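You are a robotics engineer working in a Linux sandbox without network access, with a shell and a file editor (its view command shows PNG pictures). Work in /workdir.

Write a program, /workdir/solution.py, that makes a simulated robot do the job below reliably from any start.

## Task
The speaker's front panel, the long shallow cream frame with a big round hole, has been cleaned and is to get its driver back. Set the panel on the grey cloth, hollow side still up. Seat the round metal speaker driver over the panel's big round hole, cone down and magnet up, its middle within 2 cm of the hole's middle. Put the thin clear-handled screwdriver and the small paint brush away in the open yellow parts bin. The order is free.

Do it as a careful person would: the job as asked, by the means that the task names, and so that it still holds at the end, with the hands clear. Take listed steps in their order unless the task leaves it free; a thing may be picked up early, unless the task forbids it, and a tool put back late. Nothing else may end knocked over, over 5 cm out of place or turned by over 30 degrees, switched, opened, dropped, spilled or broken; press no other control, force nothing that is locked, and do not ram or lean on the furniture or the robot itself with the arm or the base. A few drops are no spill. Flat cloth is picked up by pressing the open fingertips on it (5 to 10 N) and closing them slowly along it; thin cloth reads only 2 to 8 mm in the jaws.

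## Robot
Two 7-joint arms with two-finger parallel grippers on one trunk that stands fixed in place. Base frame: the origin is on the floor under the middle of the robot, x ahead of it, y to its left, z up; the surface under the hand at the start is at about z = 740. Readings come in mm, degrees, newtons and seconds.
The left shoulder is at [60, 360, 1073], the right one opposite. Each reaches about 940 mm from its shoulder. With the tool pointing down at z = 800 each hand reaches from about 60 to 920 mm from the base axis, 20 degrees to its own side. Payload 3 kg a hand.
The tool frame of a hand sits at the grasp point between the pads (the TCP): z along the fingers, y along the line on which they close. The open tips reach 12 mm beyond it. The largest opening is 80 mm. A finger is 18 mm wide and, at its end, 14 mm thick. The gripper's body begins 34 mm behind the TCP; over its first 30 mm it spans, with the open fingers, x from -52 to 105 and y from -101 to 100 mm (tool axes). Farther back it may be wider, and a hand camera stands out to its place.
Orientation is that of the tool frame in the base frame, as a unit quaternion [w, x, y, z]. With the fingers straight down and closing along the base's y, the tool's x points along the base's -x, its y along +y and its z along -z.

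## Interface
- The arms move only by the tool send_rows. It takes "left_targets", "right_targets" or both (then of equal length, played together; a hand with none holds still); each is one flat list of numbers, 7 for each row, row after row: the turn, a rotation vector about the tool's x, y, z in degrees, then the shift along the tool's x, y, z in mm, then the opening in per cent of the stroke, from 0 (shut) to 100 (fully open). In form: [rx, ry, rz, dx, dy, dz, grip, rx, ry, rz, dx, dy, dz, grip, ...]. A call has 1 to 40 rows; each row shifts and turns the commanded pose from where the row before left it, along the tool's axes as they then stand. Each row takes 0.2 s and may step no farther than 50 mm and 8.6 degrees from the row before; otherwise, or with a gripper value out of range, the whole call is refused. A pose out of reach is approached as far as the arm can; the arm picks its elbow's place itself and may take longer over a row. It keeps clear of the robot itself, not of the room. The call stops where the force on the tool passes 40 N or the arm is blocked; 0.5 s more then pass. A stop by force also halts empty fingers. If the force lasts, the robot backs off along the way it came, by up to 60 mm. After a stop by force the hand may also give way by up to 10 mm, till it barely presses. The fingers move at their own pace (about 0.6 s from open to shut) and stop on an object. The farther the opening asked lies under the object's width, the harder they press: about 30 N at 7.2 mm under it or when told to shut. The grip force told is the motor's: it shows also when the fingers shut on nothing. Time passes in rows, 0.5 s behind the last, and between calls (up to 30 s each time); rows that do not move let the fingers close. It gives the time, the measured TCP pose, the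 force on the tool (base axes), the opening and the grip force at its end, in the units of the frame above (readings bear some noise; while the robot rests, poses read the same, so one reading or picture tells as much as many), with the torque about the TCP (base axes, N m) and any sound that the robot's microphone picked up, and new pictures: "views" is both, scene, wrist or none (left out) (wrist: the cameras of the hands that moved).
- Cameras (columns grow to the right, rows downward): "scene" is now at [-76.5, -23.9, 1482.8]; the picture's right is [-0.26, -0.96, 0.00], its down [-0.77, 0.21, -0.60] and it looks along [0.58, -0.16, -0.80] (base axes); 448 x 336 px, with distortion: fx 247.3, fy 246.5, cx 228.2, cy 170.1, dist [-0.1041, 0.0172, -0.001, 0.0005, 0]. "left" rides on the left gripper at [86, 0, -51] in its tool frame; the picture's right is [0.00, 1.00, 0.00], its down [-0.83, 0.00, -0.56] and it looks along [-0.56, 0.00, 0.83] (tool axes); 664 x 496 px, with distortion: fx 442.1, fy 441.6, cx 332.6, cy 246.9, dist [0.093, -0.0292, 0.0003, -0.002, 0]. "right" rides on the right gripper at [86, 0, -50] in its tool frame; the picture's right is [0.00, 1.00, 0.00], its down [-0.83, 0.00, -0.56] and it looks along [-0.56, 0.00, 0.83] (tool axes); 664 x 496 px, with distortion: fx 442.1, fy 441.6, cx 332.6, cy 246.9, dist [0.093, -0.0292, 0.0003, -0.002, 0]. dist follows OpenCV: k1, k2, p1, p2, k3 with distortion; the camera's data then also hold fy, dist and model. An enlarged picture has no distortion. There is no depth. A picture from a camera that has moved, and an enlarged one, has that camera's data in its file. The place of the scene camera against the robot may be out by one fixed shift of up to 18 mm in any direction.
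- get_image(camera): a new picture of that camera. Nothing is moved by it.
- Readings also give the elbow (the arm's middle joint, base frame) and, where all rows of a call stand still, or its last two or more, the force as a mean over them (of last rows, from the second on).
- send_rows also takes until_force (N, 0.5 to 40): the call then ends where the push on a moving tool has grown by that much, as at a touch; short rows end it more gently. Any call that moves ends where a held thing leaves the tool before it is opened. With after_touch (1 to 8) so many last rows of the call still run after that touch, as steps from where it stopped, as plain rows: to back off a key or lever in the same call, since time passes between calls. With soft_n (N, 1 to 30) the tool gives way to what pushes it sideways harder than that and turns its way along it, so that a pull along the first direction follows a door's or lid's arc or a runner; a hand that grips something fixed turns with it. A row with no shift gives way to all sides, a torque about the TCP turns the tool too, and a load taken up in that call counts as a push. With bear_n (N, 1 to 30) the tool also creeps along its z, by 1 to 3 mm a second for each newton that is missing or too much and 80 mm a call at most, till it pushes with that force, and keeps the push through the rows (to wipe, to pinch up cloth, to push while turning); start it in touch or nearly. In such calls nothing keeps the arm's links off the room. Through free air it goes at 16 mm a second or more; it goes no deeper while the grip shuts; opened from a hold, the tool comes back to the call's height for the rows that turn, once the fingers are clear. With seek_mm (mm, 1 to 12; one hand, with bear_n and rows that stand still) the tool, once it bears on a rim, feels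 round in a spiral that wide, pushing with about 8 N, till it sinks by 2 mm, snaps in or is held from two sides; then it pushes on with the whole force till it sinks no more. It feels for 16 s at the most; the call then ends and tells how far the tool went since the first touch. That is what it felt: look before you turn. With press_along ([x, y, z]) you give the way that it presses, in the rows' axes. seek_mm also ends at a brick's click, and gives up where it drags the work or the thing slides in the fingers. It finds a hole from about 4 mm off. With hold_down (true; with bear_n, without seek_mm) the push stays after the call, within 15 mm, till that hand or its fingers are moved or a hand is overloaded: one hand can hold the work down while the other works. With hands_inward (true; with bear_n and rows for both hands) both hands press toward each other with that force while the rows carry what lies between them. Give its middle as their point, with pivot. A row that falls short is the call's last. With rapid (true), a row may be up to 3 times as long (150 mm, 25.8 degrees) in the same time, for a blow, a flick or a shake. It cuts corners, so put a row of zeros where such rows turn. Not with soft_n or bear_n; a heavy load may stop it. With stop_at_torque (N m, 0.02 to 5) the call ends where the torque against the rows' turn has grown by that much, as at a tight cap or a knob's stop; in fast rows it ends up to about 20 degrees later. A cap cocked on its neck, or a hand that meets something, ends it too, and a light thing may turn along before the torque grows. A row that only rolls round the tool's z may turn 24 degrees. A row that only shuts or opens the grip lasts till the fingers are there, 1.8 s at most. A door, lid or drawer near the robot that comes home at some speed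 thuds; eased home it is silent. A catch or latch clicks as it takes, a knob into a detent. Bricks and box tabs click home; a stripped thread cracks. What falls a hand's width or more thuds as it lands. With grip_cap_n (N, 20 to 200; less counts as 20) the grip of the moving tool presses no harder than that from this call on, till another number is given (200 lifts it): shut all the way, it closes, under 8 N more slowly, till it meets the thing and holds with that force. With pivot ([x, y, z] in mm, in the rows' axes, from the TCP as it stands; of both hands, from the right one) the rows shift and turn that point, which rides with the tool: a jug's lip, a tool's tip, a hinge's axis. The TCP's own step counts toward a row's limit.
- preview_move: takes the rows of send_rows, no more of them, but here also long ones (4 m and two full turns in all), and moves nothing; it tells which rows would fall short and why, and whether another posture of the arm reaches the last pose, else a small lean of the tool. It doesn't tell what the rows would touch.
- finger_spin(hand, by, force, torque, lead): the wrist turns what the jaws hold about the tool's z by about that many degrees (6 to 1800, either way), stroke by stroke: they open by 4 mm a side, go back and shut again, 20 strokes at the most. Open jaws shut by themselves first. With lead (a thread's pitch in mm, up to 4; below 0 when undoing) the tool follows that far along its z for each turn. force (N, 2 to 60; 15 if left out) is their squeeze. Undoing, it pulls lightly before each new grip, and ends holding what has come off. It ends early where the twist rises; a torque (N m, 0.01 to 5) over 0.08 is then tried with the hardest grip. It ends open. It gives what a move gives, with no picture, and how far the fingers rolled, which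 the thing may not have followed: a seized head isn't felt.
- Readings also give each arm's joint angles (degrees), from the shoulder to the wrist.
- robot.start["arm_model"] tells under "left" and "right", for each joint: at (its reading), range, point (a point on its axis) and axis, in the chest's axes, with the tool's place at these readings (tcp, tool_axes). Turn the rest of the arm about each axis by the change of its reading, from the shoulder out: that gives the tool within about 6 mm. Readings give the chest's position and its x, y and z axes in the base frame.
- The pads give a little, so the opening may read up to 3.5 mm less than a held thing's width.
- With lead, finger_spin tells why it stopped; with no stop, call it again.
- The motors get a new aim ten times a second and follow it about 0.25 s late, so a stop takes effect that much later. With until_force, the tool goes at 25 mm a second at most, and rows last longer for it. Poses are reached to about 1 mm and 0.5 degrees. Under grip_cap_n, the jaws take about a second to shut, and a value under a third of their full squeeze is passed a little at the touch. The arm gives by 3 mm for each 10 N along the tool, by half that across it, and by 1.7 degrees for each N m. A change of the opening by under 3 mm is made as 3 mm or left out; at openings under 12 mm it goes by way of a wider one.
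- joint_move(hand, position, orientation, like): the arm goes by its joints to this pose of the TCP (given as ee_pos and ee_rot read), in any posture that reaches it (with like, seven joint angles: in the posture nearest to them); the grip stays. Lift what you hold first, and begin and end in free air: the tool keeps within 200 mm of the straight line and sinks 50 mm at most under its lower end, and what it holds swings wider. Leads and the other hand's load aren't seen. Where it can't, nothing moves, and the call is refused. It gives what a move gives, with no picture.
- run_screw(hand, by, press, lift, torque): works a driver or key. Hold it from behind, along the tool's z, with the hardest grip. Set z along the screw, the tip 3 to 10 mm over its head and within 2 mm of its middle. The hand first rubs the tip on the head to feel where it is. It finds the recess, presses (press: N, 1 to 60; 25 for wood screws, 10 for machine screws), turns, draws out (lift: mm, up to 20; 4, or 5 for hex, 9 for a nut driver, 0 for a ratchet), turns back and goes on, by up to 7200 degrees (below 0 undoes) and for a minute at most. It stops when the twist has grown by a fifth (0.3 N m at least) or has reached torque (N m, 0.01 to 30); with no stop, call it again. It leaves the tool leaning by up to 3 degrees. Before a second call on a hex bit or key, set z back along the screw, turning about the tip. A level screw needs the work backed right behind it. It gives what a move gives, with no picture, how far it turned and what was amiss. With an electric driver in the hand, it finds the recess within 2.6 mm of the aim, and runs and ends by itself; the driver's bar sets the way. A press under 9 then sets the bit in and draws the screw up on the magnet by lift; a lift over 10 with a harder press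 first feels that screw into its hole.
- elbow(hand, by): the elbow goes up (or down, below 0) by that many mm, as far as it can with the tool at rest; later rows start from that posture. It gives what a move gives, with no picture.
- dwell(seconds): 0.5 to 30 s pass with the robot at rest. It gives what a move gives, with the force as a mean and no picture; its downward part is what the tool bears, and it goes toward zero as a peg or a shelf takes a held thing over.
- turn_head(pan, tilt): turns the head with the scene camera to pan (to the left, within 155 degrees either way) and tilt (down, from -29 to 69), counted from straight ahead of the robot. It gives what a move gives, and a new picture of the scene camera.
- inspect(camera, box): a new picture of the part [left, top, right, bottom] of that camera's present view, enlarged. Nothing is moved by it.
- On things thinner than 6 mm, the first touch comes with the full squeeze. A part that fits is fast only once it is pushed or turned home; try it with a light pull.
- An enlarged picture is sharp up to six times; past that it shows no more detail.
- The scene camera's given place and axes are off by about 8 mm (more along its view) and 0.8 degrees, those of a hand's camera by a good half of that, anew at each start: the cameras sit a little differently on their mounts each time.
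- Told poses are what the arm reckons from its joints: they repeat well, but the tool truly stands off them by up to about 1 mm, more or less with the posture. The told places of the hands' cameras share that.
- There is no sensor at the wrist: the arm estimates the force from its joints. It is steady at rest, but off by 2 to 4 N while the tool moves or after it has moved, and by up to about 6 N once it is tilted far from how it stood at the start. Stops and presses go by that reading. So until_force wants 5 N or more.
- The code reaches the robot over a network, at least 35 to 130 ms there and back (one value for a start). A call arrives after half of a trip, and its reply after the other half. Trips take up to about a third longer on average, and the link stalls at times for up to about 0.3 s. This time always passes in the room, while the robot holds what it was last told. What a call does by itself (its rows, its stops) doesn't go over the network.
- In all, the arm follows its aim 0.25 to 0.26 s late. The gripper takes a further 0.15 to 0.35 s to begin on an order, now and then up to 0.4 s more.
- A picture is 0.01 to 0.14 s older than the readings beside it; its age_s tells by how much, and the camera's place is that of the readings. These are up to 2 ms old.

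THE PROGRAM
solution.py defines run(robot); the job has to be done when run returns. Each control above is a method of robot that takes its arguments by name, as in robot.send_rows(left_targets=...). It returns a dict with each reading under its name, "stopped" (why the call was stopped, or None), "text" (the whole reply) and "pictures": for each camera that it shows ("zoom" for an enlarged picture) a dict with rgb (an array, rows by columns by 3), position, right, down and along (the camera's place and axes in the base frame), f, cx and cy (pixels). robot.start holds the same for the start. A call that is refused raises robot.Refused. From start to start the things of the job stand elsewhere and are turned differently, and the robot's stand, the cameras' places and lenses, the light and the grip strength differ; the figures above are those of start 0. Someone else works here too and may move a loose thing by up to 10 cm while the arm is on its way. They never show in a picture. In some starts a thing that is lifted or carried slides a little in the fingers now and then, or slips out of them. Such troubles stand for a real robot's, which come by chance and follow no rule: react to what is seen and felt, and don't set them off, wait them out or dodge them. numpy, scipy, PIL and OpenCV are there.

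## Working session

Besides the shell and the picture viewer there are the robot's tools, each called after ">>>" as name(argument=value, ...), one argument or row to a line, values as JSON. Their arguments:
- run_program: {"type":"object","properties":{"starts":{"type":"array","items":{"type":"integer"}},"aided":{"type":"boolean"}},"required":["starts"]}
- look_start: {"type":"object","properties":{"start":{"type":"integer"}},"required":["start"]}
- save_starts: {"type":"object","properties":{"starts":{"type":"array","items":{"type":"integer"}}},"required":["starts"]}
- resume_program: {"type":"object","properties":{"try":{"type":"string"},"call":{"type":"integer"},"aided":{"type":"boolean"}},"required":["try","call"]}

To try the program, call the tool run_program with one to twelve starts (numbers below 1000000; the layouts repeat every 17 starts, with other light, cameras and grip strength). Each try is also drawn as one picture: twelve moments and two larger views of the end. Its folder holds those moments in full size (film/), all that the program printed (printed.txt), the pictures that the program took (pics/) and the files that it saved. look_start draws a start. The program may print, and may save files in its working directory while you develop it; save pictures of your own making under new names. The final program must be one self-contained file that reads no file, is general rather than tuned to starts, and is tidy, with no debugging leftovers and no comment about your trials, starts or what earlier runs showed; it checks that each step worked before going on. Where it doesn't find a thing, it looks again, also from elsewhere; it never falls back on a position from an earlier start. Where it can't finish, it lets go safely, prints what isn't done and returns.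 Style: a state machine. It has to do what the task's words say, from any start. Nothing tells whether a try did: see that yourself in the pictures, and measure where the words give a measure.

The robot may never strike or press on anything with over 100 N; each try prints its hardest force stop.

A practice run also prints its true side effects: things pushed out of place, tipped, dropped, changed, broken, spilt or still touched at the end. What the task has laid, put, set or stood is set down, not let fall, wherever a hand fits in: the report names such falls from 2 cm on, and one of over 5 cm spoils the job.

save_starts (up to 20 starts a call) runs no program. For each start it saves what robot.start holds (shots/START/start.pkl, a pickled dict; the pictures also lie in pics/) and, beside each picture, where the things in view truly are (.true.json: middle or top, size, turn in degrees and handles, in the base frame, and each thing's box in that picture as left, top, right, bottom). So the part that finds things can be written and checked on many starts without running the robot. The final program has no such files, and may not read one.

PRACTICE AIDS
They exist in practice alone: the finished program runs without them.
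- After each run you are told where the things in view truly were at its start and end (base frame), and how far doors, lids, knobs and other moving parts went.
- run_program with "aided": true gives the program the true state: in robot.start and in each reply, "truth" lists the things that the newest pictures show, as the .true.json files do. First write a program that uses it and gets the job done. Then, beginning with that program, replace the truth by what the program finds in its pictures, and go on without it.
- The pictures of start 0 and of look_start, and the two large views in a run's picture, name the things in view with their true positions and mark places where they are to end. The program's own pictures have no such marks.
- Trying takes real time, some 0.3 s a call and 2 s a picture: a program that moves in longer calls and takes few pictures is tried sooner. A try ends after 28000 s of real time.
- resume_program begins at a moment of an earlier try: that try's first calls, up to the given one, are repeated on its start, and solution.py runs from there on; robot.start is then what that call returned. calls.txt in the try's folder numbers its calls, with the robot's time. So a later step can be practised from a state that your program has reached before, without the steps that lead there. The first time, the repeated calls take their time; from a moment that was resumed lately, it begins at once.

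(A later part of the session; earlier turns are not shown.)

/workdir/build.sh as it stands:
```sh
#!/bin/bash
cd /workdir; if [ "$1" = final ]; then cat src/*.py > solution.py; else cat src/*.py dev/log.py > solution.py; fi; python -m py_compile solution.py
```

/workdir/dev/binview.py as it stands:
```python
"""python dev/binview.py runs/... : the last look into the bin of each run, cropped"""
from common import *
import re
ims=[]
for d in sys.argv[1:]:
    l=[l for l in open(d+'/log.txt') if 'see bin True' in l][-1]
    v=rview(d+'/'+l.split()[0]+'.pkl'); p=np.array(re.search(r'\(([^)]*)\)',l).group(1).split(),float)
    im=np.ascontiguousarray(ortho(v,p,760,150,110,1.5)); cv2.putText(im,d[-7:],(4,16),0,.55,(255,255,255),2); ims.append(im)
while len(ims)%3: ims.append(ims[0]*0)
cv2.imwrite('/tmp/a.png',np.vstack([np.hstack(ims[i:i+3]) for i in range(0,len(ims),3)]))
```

```bash
cd /workdir && cat src/40_things.py; cat dev/log.py
```

```text
# ---------------------------------------------------------------- things

class Grip(NamedTuple):
    """A way to hold a thing: the hand's pose in the thing's frame, and the jaws before and after closing."""
    pose: np.ndarray
    opening: float
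    width: float
    cost: float

    def hand_pose(self, place, base):
        return np.r_[placed(self.pose[:3], place, base), self.pose[3] + place[2], self.pose[4:]]

    def place_under(self, hand_pose):
        heading = hand_pose[3] - self.pose[3]
        return np.r_[placed(-self.pose[:3], [*hand_pose[:2], heading])[:2], heading]


class Landing(NamedTuple):
    """A way to put a thing down: the hand's poses up to the release, and where the thing then is.

    The first pose overlooks the target, if one is named. With `touch`, the hand feels for the support.
    """
    poses: list
    place: np.ndarray
    cost: float
    target: "Thing" = None
    touch: bool = True


class Thing:
    """Something on the bench, with its bulk as blocks (x, y, half x, half y, height) and what is known of it."""

    def __init__(self, name, shape, blocks, on_cloth=None):
        self.name, self.shape, self.blocks, self.on_cloth = name, shape, blocks, on_cloth
        self.height = max(block[4] for block in blocks)
        self.place, self.base, self.located, self.guesses = None, None, False, []

    def expect(self, place):
        """Notes that the thing is about there and has to be looked for, from three sides if need be."""
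        self.place, self.located, self.guesses = place, False, [place] * 3 + self.guesses

    def check(self, scene, view):
        """Takes note of how the thing lies, from a view of its target."""
        scene.recognise(self, view)

    def covers(self, points, margin=0.0, block=0):
        x, y, half_x, half_y, _ = self.blocks[block]
        offsets = np.abs(seen_from(points, self.place)[..., :2] - [x, y])
        return (offsets < [half_x + margin, half_y + margin]).all(-1)

    def heights(self, points, bench):
        return np.max([self.covers(points, 3, k) * (self.base - bench + block[4])
                       for k, block in enumerate(self.blocks)], 0)

    @property
    def slide(self):
        """How far the thing may sink in the fingers and still be held."""
        return max(16, self.height / 2)

    def held(self, grip, tops=False, sunk=0.0):
        """Points of the held thing's underside, or of its blocks' tops, in the tool's axes."""
        points = np.vstack([slab((x - half_x, x + half_x), (y - half_y, y + half_y), tops * height - sunk, 16)
                            for x, y, half_x, half_y, height in self.blocks])
        return (points - grip.pose[:3]) @ axes_of(grip.pose)


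class Cloth(Thing):
    def __init__(self):
        super().__init__("cloth", cloth_shape(), [(0, 0, 120, 140, 3.5)])


class Bin(Thing):
    """The parts bin; its x axis points to its low front."""

    OPENING = [(x, y, 125) for x in (-110, 110) for y in (-68, 68)]
    HOLLOW = [(x, y, z) for x, z in ((-110, 120), (-110, 4), (110, 4), (110, 62)) for y in (-68, 68)]

    def __init__(self):
        super().__init__("bin", bin_shape(), [(0, 0, 117, 75, 125)])
        self.filled = 0.0

    def contents(self, view):
        """The area inside the bin that isn't yellow."""
        opening, hollow = (view.outline(placed(corners, self.place, self.base)) for corners in (self.OPENING, self.HOLLOW))
        blueness = view.tones(1)[..., 2][opening & hollow & view.usable > 0]
        return (blueness > 0.4 * np.median(blueness)).sum() * ((view.position[2] - self.base) / view.focal[0]) ** 2

    def fills(self, view):
        """Whether a view from right above the rim shows yellow where the bin should be."""
        spots = placed(np.vstack([slab((-100, 100), (-65, 65), z) for z in (5, 55)]), self.place, self.base)[None]
        blueness = view.tones(2)[..., 2]
        yellow = blueness < max(-0.4, np.percentile(blueness, 90) - 0.22)
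        return view.lookup(yellow, spots).sum() >= 0.7 * view.lookup(view.usable, spots).sum()


class Tool(Thing):
    """A thin tool, its x axis along it. It is held near one end, with that end on the camera's side.

    It goes into the bin crosswise and slanted, so that the hand fits in lengthwise and the far end
    reaches the floor. `holds` lists (x, opening, width, cost); `entry` lists the hand's way in as
    (along the bin, across it, height, pitch).
    """

    feels_bench = True

    def __init__(self, name, shape, block, holds, entry, on_cloth=None):
        super().__init__(name, shape, [block], on_cloth)
        self.entry, self.stowed = entry, False
        self.grips = [self.grip(*hold, *slant) for hold in holds for slant in self.slants()]

    @staticmethod
    def slants():
        """(yaw, pitch, cost) of the hand against the tool."""
        square = [(0, -6, 0), (0, 0, 0.2), (0, -18, 0.4), (0, 20, 0.5), (0, 40, 1)]
        return square + [(yaw, pitch, 1 + abs(yaw) / 15) for yaw in (-35, -15, 15, 35) for pitch in (-22, 0, 20, 40)]

    @staticmethod
    def grip(x, opening, width, cost, yaw, pitch, slant_cost):
        pose = np.array([0.0, 0, 0, yaw + (180 if x > 0 else 0), pitch, 0])
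        axes, opening = axes_of(pose), opening + 0.5 * abs(yaw)
        height = 1 - (fingertips(opening) @ axes[2]).min()
        pose[:3] = [x, 0, 5] + axes[:, 2] * (height - 5) / axes[2, 2]
        return Grip(pose, opening, width, cost + slant_cost)

    def target(self, scene):
        return scene.bin

    def check(self, scene, view):
        filled = scene.bin.contents(view)
        self.stowed = scene.bin.covers(self.place, 40) and filled > scene.bin.filled + 350
        if self.stowed:
            scene.bin.filled = filled

    def is_done(self, scene):
        return self.stowed or (self.located and scene.bin.located and scene.bin.covers(self.place))

    def landings(self, scene, grip):
        """Into the bin if the grip allows that; else on the cloth, to be taken anew."""
        box, cloth = scene.bin, scene.cloth
        if grip.pose[4] <= 0 and grip.pose[3] % 180 == 0:
            for side in (-1, 1):
                way_in = [(self.entry[0][0], 15, self.entry[0][2] + 15, 22),
                          *[(u, v, z, max(pitch + grip.pose[4], 20)) for u, v, z, pitch in self.entry]]
                poses = [np.r_[placed([u, side * v, z], box.place, box.base), box.place[2] - 90 * side, pitch, 0]
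                         for u, v, z, pitch in way_in]
                yield Landing(poses, box.place, 0, box, touch=False)
        for yaw in range(-135, 181, 45):
            place = np.r_[cloth.place[:2], yaw - grip.pose[3]]
            yield set_down(grip, place, cloth.base + cloth.height, 6 + abs(yaw) / 180)


class Panel(Thing):
    """The front panel; its x axis points away from the end with the port tube.

    Held by the tube, the jaws close on the line to the panel's middle, so that its weight doesn't twist it in them.
    """

    SEAT = np.array([8.0, 0, 15])
    TUBE = -95.5, -13.7
    feels_bench = False

    def __init__(self):
        super().__init__("panel", panel_shape(), [(0, 0, 116, 61, 22), (*self.TUBE, 12, 12, 66)])
        by_tube = [Grip(np.array([*self.TUBE, 41, yaw, pitch, 0]), 56, 24, abs(pitch) / 40)
                   for yaw in (-82, 98) for pitch in (0, -15, 15, 30)]
        by_ring_and_wall = [Grip(np.array([8, y, 14.5 + pitch / 12, yaw, pitch, 0]), 44, 22.6, 2 + pitch / 40)
                            for y in (-50.5, 50.5) for yaw in (0, 180) for pitch in (0, 15, 30)]
        self.grips = by_tube + by_ring_and_wall

    @property
    def seat(self):
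        return placed(self.SEAT, self.place, self.base)

    def target(self, scene):
        return scene.cloth

    def is_done(self, scene):
        corners = slab((-116, 116), (-61, 61), 0, 240)
        return self.located and scene.cloth.located and scene.cloth.covers(placed(corners, self.place), 8).all()

    def landings(self, scene, grip):
        cloth = scene.cloth
        for side, skew in itertools.product((-90, 90), (0, -25, 25)):
            yield set_down(grip, cloth.place + [0, 0, side + skew], cloth.base + cloth.height, abs(skew) / 50)


class Driver(Thing):
    """The speaker driver; its axes run along the sides of its square flange."""

    feels_bench = False

    def __init__(self):
        super().__init__("driver", driver_shape(), [(0, 0, 47, 47, 22), (0, 0, 21, 21, 49)])
        self.grips = [Grip(np.array([0, 0, 44, yaw, 0, 0]), 70, 40.5, yaw % 90 / 90) for yaw in range(0, 360, 45)]

    def target(self, scene):
        return scene.panel

    def is_done(self, scene):
        return self.located and scene.panel.located and np.linalg.norm(self.place[:2] - scene.panel.seat[:2]) < 7

    def landings(self, scene, grip):
        """On the seat, by choice with the panel's ends in view on both sides of the driver."""
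        panel = scene.panel
        for turn in range(0, 360, 90):
            place = np.r_[panel.seat[:2], panel.place[2] + turn]
            yield set_down(grip, place, panel.seat[2], abs(unit(turn + grip.pose[3])[0]), panel)


def set_down(grip, place, base, cost, target=None):
    pose = grip.hand_pose(place, base)
    return Landing([raised(pose, 48), pose], place, cost, target)


class Scene:
    """The things of the job and the obstacles around them."""

    def __init__(self):
        self.cloth, self.bin, self.panel, self.driver = Cloth(), Bin(), Panel(), Driver()
        screwdriver = Tool("screwdriver", screwdriver_shape(), (0, 0, 68, 6, 10), [(30, 26, 10.3, 0)],
                           [(20, 21, 207, 30), (20, 21, 72, 28), (20, 23.5, 49, 20)], screwdriver_on_cloth_shape())
        brush = Tool("brush", brush_shape(), (0, 0, 85, 14, 10), [(45, 42, 18.4, 0), (-43, 46, 24, 0.8)],
                     [(4, 40, 250, 44), (4, 40, 140, 44), (4, 29, 103, 44)])
        self.work = [screwdriver, brush, self.panel, self.driver]
        self.things = [self.cloth, self.bin, *self.work]
        self.bench = BENCH_GUESS
        self.relief = Relief(self.bench)

    def support(self, thing, place):
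        """The height of what a thing stands on at a place."""
        if thing is self.driver and self.panel.place is not None and self.panel.covers(place):
            return self.panel.seat[2]
        if thing in self.work and self.cloth.place is not None and self.cloth.covers(place):
            return self.bench + self.cloth.height
        return self.bench

    def is_laden(self, thing):
        return thing is self.panel and self.driver.place is not None and self.panel.covers(self.driver.place)

    def matches(self, thing, views, low, high, base):
        matches = thing.shape.matches(views, low, high, base)
        if thing.on_cloth and self.cloth.place is not None:
            low, high = np.maximum(low, self.cloth.place[:2] - 160), np.minimum(high, self.cloth.place[:2] + 160)
            if (high - low).min() > 20:
                matches += [match for match in thing.on_cloth.matches(views, low, high, self.bench + self.cloth.height)
                            if self.cloth.covers(match[1], 20)]
        return matches

    def survey(self, views, bench):
        """Finds the things not yet located, and maps the clutter."""
        self.bench = bench
        for thing in self.things:
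            if not thing.located:
                matches = sorted(self.matches(thing, views, *SEARCHED, bench), key=lambda match: -match[0])
                found = [place for score, place in matches[:3] if score > 0.7]
                if found:
                    thing.place, thing.base = found[0], self.support(thing, found[0])
                    thing.located, thing.guesses = True, [place for place in found[1:] for _ in range(2)]
        self.relief = Relief(bench)
        self.relief.carve(views)
        cells = self.relief.patch.at(0)
        for thing in self.things:
            if thing.located:
                self.relief.clear(thing.covers(cells, thing.height / 5))
        if self.cloth.located:
            self.relief.clear(cells[..., 0] < self.cloth.place[0] - 80)
        self.avoid_all_but()

    def recognise(self, thing, view, enough=1.0):
        """Looks for a thing in a view, around where it is thought to be; gives whether it is there."""
        place, base, period = thing.place, self.support(thing, thing.place), thing.shape.period
        for reach in (120, 20):
            score, place = max(self.matches(thing, [view], place[:2] - reach, place[:2] + reach, base),
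                               key=lambda match: match[0] - abs(wrap(match[1][2] - thing.place[2], period)) / 600)
            guessed, base = base, self.support(thing, place)
            if guessed == base:
                break
        if score < enough:
            return False
        place[2] = thing.place[2] + wrap(place[2] - thing.place[2], period)
        thing.place, thing.base, thing.located, thing.guesses = place, base, True, []
        return True

    def avoid_all_but(self, *ignored):
        self.relief.update([thing for thing in self.things if thing.base is not None and thing not in ignored])



# ---- development logging
import pickle as _pk, time as _tm
_L=open('log.txt','w'); _N=[0]; _JOB=[None]
def _say(*a): print(*a,file=_L,flush=True)
def _r(a,n=0): return ' '.join(f'{x:.{n}f}' for x in np.ravel(a))
def _wrap_state(name):
    f=getattr(Job,name)
    def g(self):
        _JOB[0]=self
        _say(f'== {name.upper()} {self.thing.name if self.thing else ""} t={self.rig.last["clock"]:.0f}')
        try: r=f(self)
        except Exception as e:
            _say('   !!',type(e).__name__,e); raise
        if name=='plan': _say('   plan',self.arm.name,_r(self.grip.pose))
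        if name=='survey':
            _say('   bench',round(self.scene.bench,1),*[f'{t.name}({_r(t.place)})' for t in self.scene.things if t.place is not None])
            np.save('clutter.npy',self.scene.relief.clutter.astype(np.int16))
        if name=='check' and isinstance(self.thing,Tool): _say('   filled',round(self.scene.bin.filled),self.thing.stowed)
        return r
    setattr(Job,name,g)
for _n in ('survey','locate','plan','pick','lift','carry','put','check','recover','finish'): _wrap_state(_n)
_view=Arm.view
def _v(self):
    r=self.rig.robot.get_image(camera=self.name); pic=r['pictures'][self.name]; _N[0]+=1
    _pk.dump({'pic':{k:v for k,v in pic.items() if k!='rgb'},'jpg':cv2.imencode('.png',pic['rgb'][:,:,::-1])[1],'frame':self.frame,'width':self.width,'mount':self.mount,'arm':self.name,'truth':r.get('truth')},open(f'v{_N[0]:02}.pkl','wb'))
    return View(pic,self.frame,self.width,self.mount)
Arm.view=_v
_m=Scene.matches
def _mm(self,*a):
    r=_m(self,*a); _mm.last=sorted(r,key=lambda m:-m[0]); return r
Scene.matches=_mm
_rec=Scene.recognise
def _rr(self,thing,view,*a):
    ok=_rec(self,thing,view,*a); _say(f'   v{_N[0]:02} see',thing.name,ok,' / '.join(f'{s:.2f} ({_r(p,1)})' for s,p in _mm.last[:2])); return ok
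Scene.recognise=_rr
_run=Arm.run
def _ru(self,goal,step,turn,**o):
    st=self.stance; pred=self.trace(st,[goal]); n=self.rig.last['clock']
    s=_run(self,goal,step,turn,**o)
    if self.rig.last['clock']!=n:
        q=self.reading('joint angles')
        _say(f'      {self.name[0]} {"feel" if o else "move"} ({_r(goal)}) e=({_r(self.pose[:3]-goal[:3],1)}) w={self.width:.1f} F=({_r(self.reading("force"))}) q=({_r(q)}) dq={np.abs(q-pred[1][1]).max() if pred else -1:.0f}',('STOP '+s.split('): ')[-1][:60]) if s else '')
    return s
Arm.run=_ru
_gr=Arm.grip
def _g(self,o):
    _gr(self,o); _say(f'      {self.name[0]} grip {o:.0f} -> {self.width:.1f} f={float(self.reading("grip_force")):.0f} z={self.pose[2]:.1f}',self.rig.last['stopped'] or '')
Arm.grip=_g
_fills=Bin.fills
def _f(self,view):
    spots = placed(np.vstack([slab((-100, 100), (-65, 65), z) for z in (5, 55)]), self.place, self.base)[None]
    _say(f'   v{_N[0]:02} fills',view.lookup(view.tones(2)[..., 2] < max(-0.4,np.percentile(view.tones(2)[..., 2],90)-.22), spots).sum(),view.lookup(view.usable, spots).sum()); return _fills(self,view)
Bin.fills=_f
_sw=Arm.swing
def _s(self,pose):
    z=self.pose[2]; _sw(self,pose); _say(f'      {self.name[0]} swing from z={z:.0f} q=({_r(self.reading("joint angles"))})',self.rig.last['stopped'] or '')
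Arm.swing=_s
```

```bash
cd /workdir && awk 'length>120 {print FILENAME": "FNR": "length}' src/*.py; python -m pyflakes solution.py 2>&1 | head; ls runs | tail -15; ./build.sh
```

```text
src/20_cam.py: 35: 128
src/28_relief.py: 34: 122
src/40_things.py: 85: 123
src/50_rig.py: 27: 121
python3.13: No module named pyflakes
018_start13
018_start15
018_start2
018_start6
018_start7
019_start21
019_start24
019_start25
019_start26
019_start27
019_start29
019_start30
019_start31
019_start32
019_start33
```

>>> run_program(
  starts=[34,35,36,37,39,40,45],
)

```text
start 34: the program ran to its end; ended at 259 s after 137 calls; force stops 0; side effects: none; picture: runs/020_start34/film.png
truly, at the start (base frame, mm): speaker front panel middle [475.0, -340.0, 773.0], turned -90.0 degrees; grey cleaning cloth middle [466.0, 141.0, 742.0], its own corners [[347.0, 288.0, 743.0], [338.0, 8.0, 741.0], [579.0, -3.0, 743.0], [587.0, 277.0, 743.0]], 100% lying open; speaker driver middle [477.0, -192.0, 764.0], turned -84.0 degrees; front panel driver seat top [483.0, -340.0, 752.0], turned -90.0 degrees; clear tester screwdriver middle [492.0, -53.0, 745.0], turned 140.0 degrees; yellow parts bin middle [806.0, 108.0, 802.0], turned 44.0 degrees; small paint brush middle [861.0, 350.0, 745.0], turned 96.0 degrees; memory stick cap middle [630.0, -226.0, 746.0], turned -41.0 degrees; black memory stick middle [644.0, -210.0, 746.0], turned -41.0 degrees; yellow charger board middle [630.0, -316.0, 751.0], turned -153.0 degrees; tan tone board middle [676.0, -295.0, 748.0], turned -137.0 degrees; yellow speaker cabinet middle [794.0, -118.0, 797.0], turned -84.0 degrees; driver screw middle [574.0, -58.0, 742.0], turned 103.0 degrees; driver screw middle [591.0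, -44.0, 742.0], turned 48.0 degrees; maroon cover plate middle [685.0, -370.0, 746.0], turned -180.0 degrees; driver screw middle [571.0, -26.0, 742.0], turned -77.0 degrees
truly, at the end (base frame, mm): speaker front panel middle [467.0, 139.0, 777.0], turned -3.0 degrees; grey cleaning cloth middle [466.0, 141.0, 742.0], its own corners [[347.0, 288.0, 743.0], [338.0, 8.0, 741.0], [579.0, -3.0, 743.0], [587.0, 277.0, 743.0]], 100% lying open; speaker driver middle [468.0, 149.0, 781.0], turned -94.0 degrees; front panel driver seat top [467.0, 147.0, 756.0], turned -3.0 degrees; yellow parts bin middle [806.0, 108.0, 802.0], turned 44.0 degrees; small paint brush middle [810.0, 106.0, 798.0], turned 45.0 degrees; tall subwoofer bass knob middle [727.0, 619.0, 945.0], turned to 0.0 degrees (shut 0.0, open 270.0); soldering iron middle [464.0, 628.0, 752.0], turned -120.0 degrees; red test probe middle [414.0, 523.0, 747.0], turned -52.0 degrees; multimeter range dial middle [578.0, 514.0, 771.0], turned to 0.0 degrees (shut 0.0, open 338.0); red test lead middle [406.0, 444.0, 743.0]; soldering iron plug middle [597.0, 721.0, 782.0], turned -138.0 degrees; digital multimeter middle [581.0, 514.0, 754.0], turned -99.0 degrees; black test lead middle [410.0, 418.0, 742.0]; soldering iron cord middle [445.0, 550.0, 696.0]; dusty relay board middle [610.0, -531.0, 753.0], turned -30.0 degrees
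truly, parts that move: tall subwoofer bass knob turns from 0 (shut) to 270 (open) degrees: 0 at the start, 0 to 0 on the way, 0 at the end; multimeter range dial turns from 0 (shut) to 338 (open) degrees: 0 at the start, 0 to 0 on the way, 0 at the end
All done.

start 35: the program ran to its end; ended at 274 s after 142 calls; force stops 0; side effects: none; picture: runs/020_start35/film.png
truly, at the start (base frame, mm): speaker front panel middle [425.0, -340.0, 773.0], turned -90.0 degrees; grey cleaning cloth middle [416.0, 141.0, 742.0], its own corners [[297.0, 288.0, 743.0], [288.0, 8.0, 741.0], [529.0, -3.0, 743.0], [537.0, 277.0, 743.0]], 100% lying open; speaker driver middle [373.0, -182.0, 764.0], turned -90.0 degrees; front panel driver seat top [433.0, -340.0, 752.0], turned -90.0 degrees; clear tester screwdriver middle [442.0, -53.0, 745.0], turned 140.0 degrees; yellow parts bin middle [752.0, 102.0, 802.0], turned 126.0 degrees; small paint brush middle [775.0, 315.0, 745.0], turned -153.0 degrees; yellow charger board middle [580.0, -316.0, 751.0], turned -153.0 degrees; memory stick cap middle [580.0, -226.0, 746.0], turned -41.0 degrees; tan tone board middle [626.0, -295.0, 748.0], turned -137.0 degrees; small volume board middle [587.0, -415.0, 748.0], turned -177.0 degrees; maroon cover plate middle [635.0, -370.0, 746.0], turned -180.0 degrees; black memory stick middle [594.0, -210.0, 746.0], turned -41.0 degrees; copper wire loop middle [577.0, -457.0, 742.0], turned -90.0 degrees; brown amplifier board middle [704.0, -313.0, 746.0], turned -122.0 degrees; brown board chip middle [622.0, -476.0, 741.0], turned -30.0 degrees
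truly, at the end (base frame, mm): speaker front panel middle [416.0, 141.0, 777.0], turned -3.0 degrees; grey cleaning cloth middle [416.0, 141.0, 742.0], its own corners [[297.0, 288.0, 743.0], [288.0, 8.0, 741.0], [529.0, -3.0, 743.0], [537.0, 277.0, 743.0]], 100% lying open; speaker driver middle [417.0, 150.0, 781.0], turned -92.0 degrees; front panel driver seat top [417.0, 149.0, 756.0], turned -3.0 degrees; yellow parts bin middle [752.0, 102.0, 802.0], turned 126.0 degrees; small paint brush middle [756.0, 104.0, 796.0], turned 127.0 degrees; tall subwoofer bass knob middle [677.0, 619.0, 945.0], turned to 0.0 degrees (shut 0.0, open 270.0); soldering iron middle [414.0, 628.0, 752.0], turned -120.0 degrees; multimeter range dial middle [528.0, 514.0, 771.0], turned to 0.0 degrees (shut 0.0, open 338.0); red test probe middle [364.0, 523.0, 747.0], turned -52.0 degrees; soldering iron plug middle [547.0, 721.0, 782.0], turned -138.0 degrees; digital multimeter middle [531.0, 514.0, 754.0], turned -99.0 degrees; red test lead middle [356.0, 444.0, 743.0]; dusty relay board middle [560.0, -531.0, 753.0], turned -30.0 degrees; black test lead middle [360.0, 418.0, 742.0]; black power strip middle [572.0, 735.0, 755.0], turned -138.0 degrees
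truly, parts that move: tall subwoofer bass knob turns from 0 (shut) to 270 (open) degrees: 0 at the start, 0 to 0 on the way, 0 at the end; multimeter range dial turns from 0 (shut) to 338 (open) degrees: 0 at the start, 0 to 0 on the way, 0 at the end
All done.

start 36: the program ran to its end; ended at 505 s after 275 calls; force stops 0; side effects: none; picture: runs/020_start36/film.png
truly, at the start (base frame, mm): speaker front panel middle [375.0, -440.0, 773.0], turned -90.0 degrees; grey cleaning cloth middle [366.0, 41.0, 742.0], its own corners [[247.0, 188.0, 743.0], [238.0, -92.0, 741.0], [479.0, -103.0, 743.0], [487.0, 178.0, 743.0]], 100% lying open; speaker driver middle [353.0, -288.0, 764.0], turned 19.0 degrees; front panel driver seat top [383.0, -440.0, 752.0], turned -90.0 degrees; clear tester screwdriver middle [392.0, -153.0, 745.0], turned 140.0 degrees; yellow parts bin middle [647.0, 35.0, 802.0], turned -173.0 degrees; small paint brush middle [415.0, 231.0, 745.0], turned -3.0 degrees; yellow charger board middle [530.0, -415.0, 751.0], turned -153.0 degrees; maroon cover plate middle [585.0, -470.0, 746.0], turned -180.0 degrees; small volume board middle [537.0, -515.0, 748.0], turned -177.0 degrees; tan tone board middle [576.0, -395.0, 748.0], turned -137.0 degrees; spray trigger middle [835.0, -583.0, 914.0], turned to -0.0 degrees (shut 0.0, open 22.0); driver screw middle [471.0, -126.0, 742.0], turned -77.0 degrees; memory stick cap middle [530.0, -326.0, 746.0], turned -41.0 degrees; driver screw middle [491.0, -129.0, 742.0], turned 173.0 degrees; copper wire loop middle [527.0, -557.0, 742.0], turned -90.0 degrees
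truly, at the end (base frame, mm): speaker front panel middle [366.0, 40.0, 777.0], turned -3.0 degrees; grey cleaning cloth middle [371.0, 49.0, 742.0], its own corners [[247.0, 193.0, 743.0], [246.0, -88.0, 742.0], [487.0, -92.0, 743.0], [488.0, 189.0, 743.0]], 100% lying open; speaker driver middle [366.0, 47.0, 781.0], turned 88.0 degrees; front panel driver seat top [366.0, 48.0, 756.0], turned -3.0 degrees; yellow parts bin middle [647.0, 35.0, 802.0], turned -173.0 degrees; small paint brush middle [648.0, 40.0, 798.0], turned 7.0 degrees; tall subwoofer bass knob middle [627.0, 519.0, 945.0], turned to 0.0 degrees (shut 0.0, open 270.0); soldering iron plug middle [497.0, 621.0, 782.0], turned -138.0 degrees; soldering iron middle [364.0, 528.0, 752.0], turned -120.0 degrees; black power strip middle [522.0, 635.0, 755.0], turned -138.0 degrees; dusty relay board middle [510.0, -631.0, 753.0], turned -30.0 degrees; soldering iron rest middle [365.0, 715.0, 759.0], turned -90.0 degrees; clear display window middle [781.0, 616.0, 991.0], turned -50.0 degrees; copper wire loop middle [527.0, -557.0, 742.0], turned -90.0 degrees; multimeter range dial middle [478.0, 414.0, 771.0], turned to 0.0 degrees (shut 0.0, open 338.0); small volume board middle [537.0, -515.0, 748.0], turned -177.0 degrees
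truly, parts that move: spray trigger turns from 0 (shut) to 22 (open) degrees: -0 at the start, -0 to -0 on the way, -0 at the end; tall subwoofer bass knob turns from 0 (shut) to 270 (open) degrees: 0 at the start, 0 to 0 on the way, 0 at the end; multimeter range dial turns from 0 (shut) to 338 (open) degrees: 0 at the start, 0 to 0 on the way, 0 at the end
Lift, brush: it has slipped out of the fingers
Lift, brush: it has slipped out of the fingers
Lift, driver: it has slipped out of the fingers
Locate, driver: the arm fell short
Carry, driver: it has slipped out of the fingers
All done.

start 37: the program ran to its end; ended at 283 s after 148 calls; force stops 0; side effects: none; picture: runs/020_start37/film.png
truly, at the start (base frame, mm): speaker front panel middle [475.0, -340.0, 773.0], turned -90.0 degrees; grey cleaning cloth middle [466.0, 141.0, 742.0], its own corners [[347.0, 288.0, 743.0], [338.0, 8.0, 741.0], [579.0, -3.0, 743.0], [587.0, 278.0, 743.0]], 100% lying open; speaker driver middle [440.0, -191.0, 764.0], turned 141.0 degrees; front panel driver seat top [483.0, -340.0, 752.0], turned -90.0 degrees; clear tester screwdriver middle [492.0, -53.0, 745.0], turned 140.0 degrees; yellow parts bin middle [773.0, 136.0, 802.0], turned 177.0 degrees; small paint brush middle [713.0, 365.0, 745.0], turned 116.0 degrees; yellow charger board middle [630.0, -315.0, 751.0], turned -153.0 degrees; memory stick cap middle [630.0, -226.0, 746.0], turned -41.0 degrees; black memory stick middle [645.0, -210.0, 746.0], turned -41.0 degrees; tan tone board middle [676.0, -295.0, 748.0], turned -137.0 degrees
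truly, at the end (base frame, mm): speaker front panel middle [466.0, 138.0, 777.0], turned -3.0 degrees; grey cleaning cloth middle [466.0, 141.0, 742.0], its own corners [[347.0, 288.0, 743.0], [338.0, 8.0, 741.0], [579.0, -3.0, 743.0], [587.0, 278.0, 743.0]], 100% lying open; speaker driver middle [465.0, 144.0, 781.0], turned 177.0 degrees; front panel driver seat top [466.0, 146.0, 756.0], turned -3.0 degrees; yellow parts bin middle [773.0, 136.0, 802.0], turned 177.0 degrees; small paint brush middle [778.0, 139.0, 804.0], turned -3.0 degrees; tall subwoofer bass knob middle [727.0, 619.0, 945.0], turned to 0.0 degrees (shut 0.0, open 270.0); soldering iron middle [464.0, 628.0, 752.0], turned -120.0 degrees; red test probe middle [414.0, 523.0, 747.0], turned -52.0 degrees; multimeter range dial middle [578.0, 514.0, 771.0], turned to 0.0 degrees (shut 0.0, open 338.0); red test lead middle [405.0, 444.0, 743.0]; soldering iron plug middle [597.0, 721.0, 782.0], turned -138.0 degrees; digital multimeter middle [580.0, 514.0, 754.0], turned -99.0 degrees; black test lead middle [410.0, 418.0, 742.0]; soldering iron cord middle [444.0, 550.0, 696.0]; black test probe middle [439.0, 380.0, 747.0], turned -83.0 degrees
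truly, parts that move: tall subwoofer bass knob turns from 0 (shut) to 270 (open) degrees: 0 at the start, 0 to 0 on the way, 0 at the end; multimeter range dial turns from 0 (shut) to 338 (open) degrees: 0 at the start, 0 to 0 on the way, 0 at the end
All done.

start 39: the program ran to its end; ended at 272 s after 137 calls; force stops 0; side effects: none; picture: runs/020_start39/film.png
truly, at the start (base frame, mm): speaker front panel middle [425.0, -440.0, 773.0], turned -90.0 degrees; grey cleaning cloth middle [416.0, 41.0, 742.0], its own corners [[297.0, 188.0, 743.0], [288.0, -92.0, 741.0], [529.0, -103.0, 743.0], [537.0, 178.0, 743.0]], 100% lying open; speaker driver middle [444.0, -296.0, 764.0], turned -42.0 degrees; front panel driver seat top [433.0, -440.0, 752.0], turned -90.0 degrees; clear tester screwdriver middle [442.0, -153.0, 745.0], turned 140.0 degrees; yellow parts bin middle [698.0, 6.0, 802.0], turned -68.0 degrees; small paint brush middle [817.0, 240.0, 745.0], turned 126.0 degrees; yellow charger board middle [580.0, -415.0, 751.0], turned -153.0 degrees; memory stick cap middle [580.0, -326.0, 746.0], turned -41.0 degrees; tan tone board middle [626.0, -395.0, 748.0], turned -137.0 degrees; small volume board middle [587.0, -515.0, 748.0], turned -177.0 degrees; black memory stick middle [595.0, -310.0, 746.0], turned -41.0 degrees; maroon cover plate middle [635.0, -470.0, 746.0], turned -180.0 degrees; copper wire loop middle [577.0, -557.0, 742.0], turned -90.0 degrees; brown amplifier board middle [704.0, -412.0, 746.0], turned -122.0 degrees; brown board chip middle [622.0, -576.0, 741.0], turned -30.0 degrees
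truly, at the end (base frame, mm): speaker front panel middle [415.0, 40.0, 777.0], turned -3.0 degrees; grey cleaning cloth middle [416.0, 41.0, 742.0], its own corners [[297.0, 188.0, 743.0], [288.0, -92.0, 741.0], [529.0, -103.0, 743.0], [537.0, 178.0, 743.0]], 100% lying open; speaker driver middle [416.0, 47.0, 781.0], turned -4.0 degrees; front panel driver seat top [415.0, 47.0, 756.0], turned -3.0 degrees; yellow parts bin middle [698.0, 6.0, 802.0], turned -68.0 degrees; small paint brush middle [693.0, 6.0, 798.0], turned 112.0 degrees; tall subwoofer bass knob middle [677.0, 519.0, 945.0], turned to 0.0 degrees (shut 0.0, open 270.0); soldering iron plug middle [547.0, 621.0, 782.0], turned -138.0 degrees; soldering iron middle [414.0, 528.0, 752.0], turned -120.0 degrees; soldering iron rest middle [415.0, 715.0, 759.0], turned -90.0 degrees; black power strip middle [572.0, 635.0, 755.0], turned -138.0 degrees; dusty relay board middle [560.0, -631.0, 753.0], turned -30.0 degrees; multimeter range dial middle [528.0, 414.0, 771.0], turned to 0.0 degrees (shut 0.0, open 338.0); red test probe middle [364.0, 423.0, 747.0], turned -52.0 degrees; copper wire loop middle [577.0, -557.0, 742.0], turned -90.0 degrees; brass wool tip cleaner middle [425.0, 805.0, 753.0], turned -90.0 degrees
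truly, parts that move: tall subwoofer bass knob turns from 0 (shut) to 270 (open) degrees: 0 at the start, 0 to 0 on the way, 0 at the end; multimeter range dial turns from 0 (shut) to 338 (open) degrees: 0 at the start, 0 to 0 on the way, 0 at the end
All done.

start 40: the program ran to its end; ended at 325 s after 160 calls; force stops 0; side effects: clear tester screwdriver was let fall 2 cm into its place; picture: runs/020_start40/film.png
truly, at the start (base frame, mm): speaker front panel middle [337.0, -409.0, 773.0], turned 84.0 degrees; grey cleaning cloth middle [366.0, 91.0, 742.0], its own corners [[247.0, 238.0, 743.0], [238.0, -42.0, 741.0], [479.0, -53.0, 743.0], [487.0, 227.0, 743.0]], 100% lying open; speaker driver middle [359.0, -239.0, 764.0], turned 7.0 degrees; front panel driver seat top [329.0, -408.0, 752.0], turned 84.0 degrees; clear tester screwdriver middle [392.0, -103.0, 745.0], turned 140.0 degrees; yellow parts bin middle [648.0, 146.0, 802.0], turned 96.0 degrees; small paint brush middle [715.0, 357.0, 745.0], turned 114.0 degrees; yellow speaker cabinet middle [694.0, -168.0, 797.0], turned -84.0 degrees; tan tone board middle [576.0, -345.0, 748.0], turned -137.0 degrees; yellow charger board middle [530.0, -366.0, 751.0], turned -153.0 degrees; black memory stick middle [544.0, -260.0, 746.0], turned -41.0 degrees; memory stick cap middle [530.0, -276.0, 746.0], turned -41.0 degrees; brown amplifier board middle [654.0, -363.0, 746.0], turned -122.0 degrees; spray trigger middle [835.0, -534.0, 914.0], turned to -0.0 degrees (shut 0.0, open 22.0); maroon cover plate middle [585.0, -420.0, 746.0], turned -180.0 degrees; small volume board middle [537.0, -465.0, 748.0], turned -177.0 degrees
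truly, at the end (base frame, mm): speaker front panel middle [367.0, 91.0, 777.0], turned -3.0 degrees; grey cleaning cloth middle [366.0, 91.0, 742.0], its own corners [[247.0, 238.0, 743.0], [238.0, -42.0, 741.0], [479.0, -53.0, 743.0], [487.0, 227.0, 743.0]], 100% lying open; speaker driver middle [368.0, 100.0, 781.0], turned -4.0 degrees; front panel driver seat top [367.0, 99.0, 756.0], turned -3.0 degrees; clear tester screwdriver middle [659.0, 146.0, 749.0], turned 174.0 degrees; yellow parts bin middle [648.0, 146.0, 802.0], turned 96.0 degrees; small paint brush middle [652.0, 146.0, 796.0], turned 97.0 degrees; tall subwoofer bass knob middle [627.0, 569.0, 945.0], turned to 0.0 degrees (shut 0.0, open 270.0); soldering iron plug middle [497.0, 671.0, 782.0], turned -138.0 degrees; soldering iron middle [364.0, 578.0, 752.0], turned -120.0 degrees; multimeter range dial middle [478.0, 464.0, 771.0], turned to 0.0 degrees (shut 0.0, open 338.0); dusty relay board middle [510.0, -581.0, 753.0], turned -30.0 degrees; black power strip middle [522.0, 685.0, 755.0], turned -138.0 degrees; digital multimeter middle [481.0, 464.0, 754.0], turned -99.0 degrees; red test probe middle [314.0, 473.0, 747.0], turned -52.0 degrees; copper wire loop middle [527.0, -507.0, 742.0], turned -90.0 degrees
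truly, parts that move: spray trigger turns from 0 (shut) to 22 (open) degrees: -0 at the start, -0 to -0 on the way, -0 at the end; tall subwoofer bass knob turns from 0 (shut) to 270 (open) degrees: 0 at the start, 0 to 0 on the way, 0 at the end; multimeter range dial turns from 0 (shut) to 338 (open) degrees: 0 at the start, 0 to 0 on the way, 0 at the end
Pick, brush: the fingers don't get down around it
All done.

start 45: the program ran to its end; ended at 496 s after 240 calls; force stops 0; side effects: none; picture: runs/020_start45/film.png
truly, at the start (base frame, mm): speaker front panel middle [355.0, -353.0, 773.0], turned -86.0 degrees; grey cleaning cloth middle [366.0, 141.0, 742.0], its own corners [[247.0, 288.0, 743.0], [238.0, 8.0, 741.0], [479.0, -3.0, 743.0], [487.0, 278.0, 743.0]], 100% lying open; speaker driver middle [385.0, -211.0, 764.0], turned -172.0 degrees; front panel driver seat top [363.0, -352.0, 752.0], turned -86.0 degrees; clear tester screwdriver middle [392.0, -53.0, 745.0], turned 140.0 degrees; yellow parts bin middle [641.0, 82.0, 802.0], turned -78.0 degrees; small paint brush middle [723.0, 311.0, 745.0], turned 148.0 degrees; yellow speaker cabinet middle [694.0, -118.0, 797.0], turned -84.0 degrees; yellow charger board middle [530.0, -315.0, 751.0], turned -153.0 degrees; driver screw middle [491.0, -29.0, 742.0], turned 173.0 degrees; driver screw middle [491.0, -44.0, 742.0], turned 48.0 degrees; maroon cover plate middle [585.0, -370.0, 746.0], turned -180.0 degrees; small volume board middle [537.0, -415.0, 748.0], turned -177.0 degrees; tan tone board middle [576.0, -295.0, 748.0], turned -137.0 degrees; memory stick cap middle [530.0, -226.0, 746.0], turned -41.0 degrees; driver screw middle [474.0, -58.0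, 742.0], turned 103.0 degrees
truly, at the end (base frame, mm): speaker front panel middle [376.0, 132.0, 777.0], turned 167.0 degrees; grey cleaning cloth middle [367.0, 141.0, 742.0], its own corners [[247.0, 288.0, 743.0], [239.0, 7.0, 741.0], [480.0, -3.0, 743.0], [487.0, 278.0, 743.0]], 100% lying open; speaker driver middle [375.0, 126.0, 781.0], turned 166.0 degrees; front panel driver seat top [374.0, 125.0, 756.0], turned 167.0 degrees; clear tester screwdriver middle [633.0, 80.0, 749.0], turned 14.0 degrees; yellow parts bin middle [641.0, 82.0, 802.0], turned -78.0 degrees; small paint brush middle [635.0, 87.0, 806.0], turned 102.0 degrees; tall subwoofer bass knob middle [627.0, 619.0, 945.0], turned to 0.0 degrees (shut 0.0, open 270.0); multimeter range dial middle [478.0, 514.0, 771.0], turned to 0.0 degrees (shut 0.0, open 338.0); soldering iron plug middle [497.0, 721.0, 782.0], turned -138.0 degrees; soldering iron middle [364.0, 628.0, 752.0], turned -120.0 degrees; digital multimeter middle [480.0, 514.0, 754.0], turned -99.0 degrees; red test probe middle [314.0, 523.0, 747.0], turned -52.0 degrees; dusty relay board middle [510.0, -531.0, 753.0], turned -30.0 degrees; black power strip middle [522.0, 735.0, 755.0], turned -138.0 degrees; clear display window middle [781.0, 716.0, 991.0], turned -50.0 degrees
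truly, parts that move: tall subwoofer bass knob turns from 0 (shut) to 270 (open) degrees: 0 at the start, 0 to 0 on the way, 0 at the end; multimeter range dial turns from 0 (shut) to 338 (open) degrees: 0 at the start, 0 to 0 on the way, 0 at the end
Lift, brush: it has slipped out of the fingers
Lift, panel: it has slipped out of the fingers
Pick, panel: the fingers don't get down around it
Lift, panel: it has slipped out of the fingers
Pick, panel: the fingers don't get down around it
Put, panel: it has slipped out of the fingers
All done.
```

```bash
cd /workdir && cat dev/sum.py | head -30; python dev/sum.py runs/020_start36 runs/020_start45 runs/020_start40; python dev/binview.py runs/020_start3[4-9] runs/020_start4*
```

```text
"""Short account of tries: python sum.py runs/0xx_*"""
import sys,re,numpy as np
for d in sys.argv[1:]:
    L=open(d+'/log.txt').read().splitlines(); out=[]; low={}; w0=None; th=''; dq=0
    for i,l in enumerate(L):
        if l.startswith('=='):
            st=l.split()[1]; th=l.split()[2][:3]
            if st in('LOCATE',) or (st=='SURVEY' and i): out.append(st.lower())
        elif l.startswith('   plan'): p=l.split(); out.append(f'| {th} {p[1][0]} {p[2]},{p[3]}/{p[5]},{p[6]},{p[7]}')
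        elif l.startswith('   !!'): out.append(f'[{st}: {l[14:60]}]')
        elif ' see ' in l:
            p=l.split(); k=p[2][:3]
            if p[3]=='False': out.append(f'<{p[0]} no {k} {p[4]}>')
            else: low[k]=min(low.get(k,9),float(p[4]))
        elif ' fills ' in l:
            p=l.split(); f=int(p[2])/max(1,int(p[3]))
            if f<.8: out.append(f'fills{f:.2f}')
        elif l.startswith('   filled'): out.append('F'+l.split()[1]+('' if 'True' in l else '?'))
        elif ' swing ' in l: out.append('U'+l.split()[0])
        elif ' grip 0 ' in l: w0=float(l.split()[4]); out.append(f'w{w0}')
        elif ' grip ' in l: w0=None
        elif ' w=' in l:
            w=float(re.search(r' w=([-\d.]+)',l).group(1)); dq=max(dq,float(re.search(r'dq=([-\d.]+)',l).group(1)) if 'STOP' not in l else 0)
            if w0 and abs(w-w0)>.3: out.append(f'~{w}'); w0=w
            if 'limit' in l: out.append(f'HARD({st})')
            if 'STOP' in l and st=='PUT':
                e=re.search(r'e=\(([^)]*)\)',l).group(1).split(); out.append(f'touch{e[2]}')
    print(d.split('/')[-1],' '.join(out),'  min',' '.join(f'{k}{v:.2f}' for k,v in low.items()),f'dq{dq:.0f}',[l for l in L if l.startswith('==')][-1].split()[-1])
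020_start36 | scr l 31,-0/180,-6,0 w10.5 F865 | bru l 46,-0/180,-6,0 w18.1 ~0.0 [LIFT: it has slipped out of the fingers] F865? locate | bru l 45,0/180,0,0 w18.3 ~0.0 [LIFT: it has slipped out of the fingers] F865? locate | bru l 48,-0/180,-18,0 w17.8 ~17.4 ~16.6 F3190 | pan l -96,-14/98,15,0 w24.1 touch8.5 | dri l 0,0/180,0,0 | dri l 0,0/180,0,0 w40.5 ~3.6 ~0.0 [LIFT: it has slipped out of the fingers] <v39 no dri 0.14> locate [LOCATE: the arm fell short] Ul Ul locate locate | dri l 0,0/0,0,0 w40.3 ~30.4 ~0.0 [CARRY: it has slipped out of the fingers] <v44 no dri 0.66> locate <v45 no dri 0.67> <v46 no dri 0.65> <v47 no dri 0.72> survey | dri l 0,0/270,0,0 w40.5 ~39.9 touch13.2   min scr1.35 bin1.69 bru1.37 pan1.14 clo1.71 dri1.24 dq38 t=500
020_start45 | scr l 31,-0/180,-6,0 w10.5 F925 | bru l 46,-0/180,-6,0 w18.3 ~0.0 [LIFT: it has slipped out of the fingers] F925? locate | bru l 45,0/180,0,0 w18.0 F2350 | pan l -96,-14/-82,0,0 w24.2 ~0.0 [LIFT: it has slipped out of the fingers] <v30 no pan 0.00> locate | pan l -96,-14/98,0,0 [PICK: the fingers don't get down around it] Ul Ul locate locate | pan r 8,-50/0,30,0 w22.9 ~0.0 [LIFT: it has slipped out of the fingers] <v38 no pan 0.14> locate | pan l -96,-14/-82,-15,0 [PICK: the fingers don't get down around it] Ul Ul locate locate | pan r 8,-50/0,30,0 w22.9 ~20.8 ~0.0 touch26.1 [PUT: it has slipped out of the fingers] Ur Ur | dri r 0,0/0,0,0 w40.3 touch6.6   min scr1.24 bin1.37 bru1.42 pan1.13 clo1.66 dri1.43 dq30 t=490
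020_start40 | scr l 31,-0/180,-6,0 w10.3 F946 | bru l 45,0/180,0,0 [PICK: the fingers don't get down around it] Ul Ul locate locate | bru l -44,0/0,-6,0 w23.9 Ul Ul F2954 | pan r -96,-14/-82,0,0 w24.3 touch8.5 | dri l 0,0/0,0,0 w40.3 touch6.0   min scr1.32 bin1.53 bru1.37 pan1.13 clo1.69 dri1.19 dq9 t=320
```

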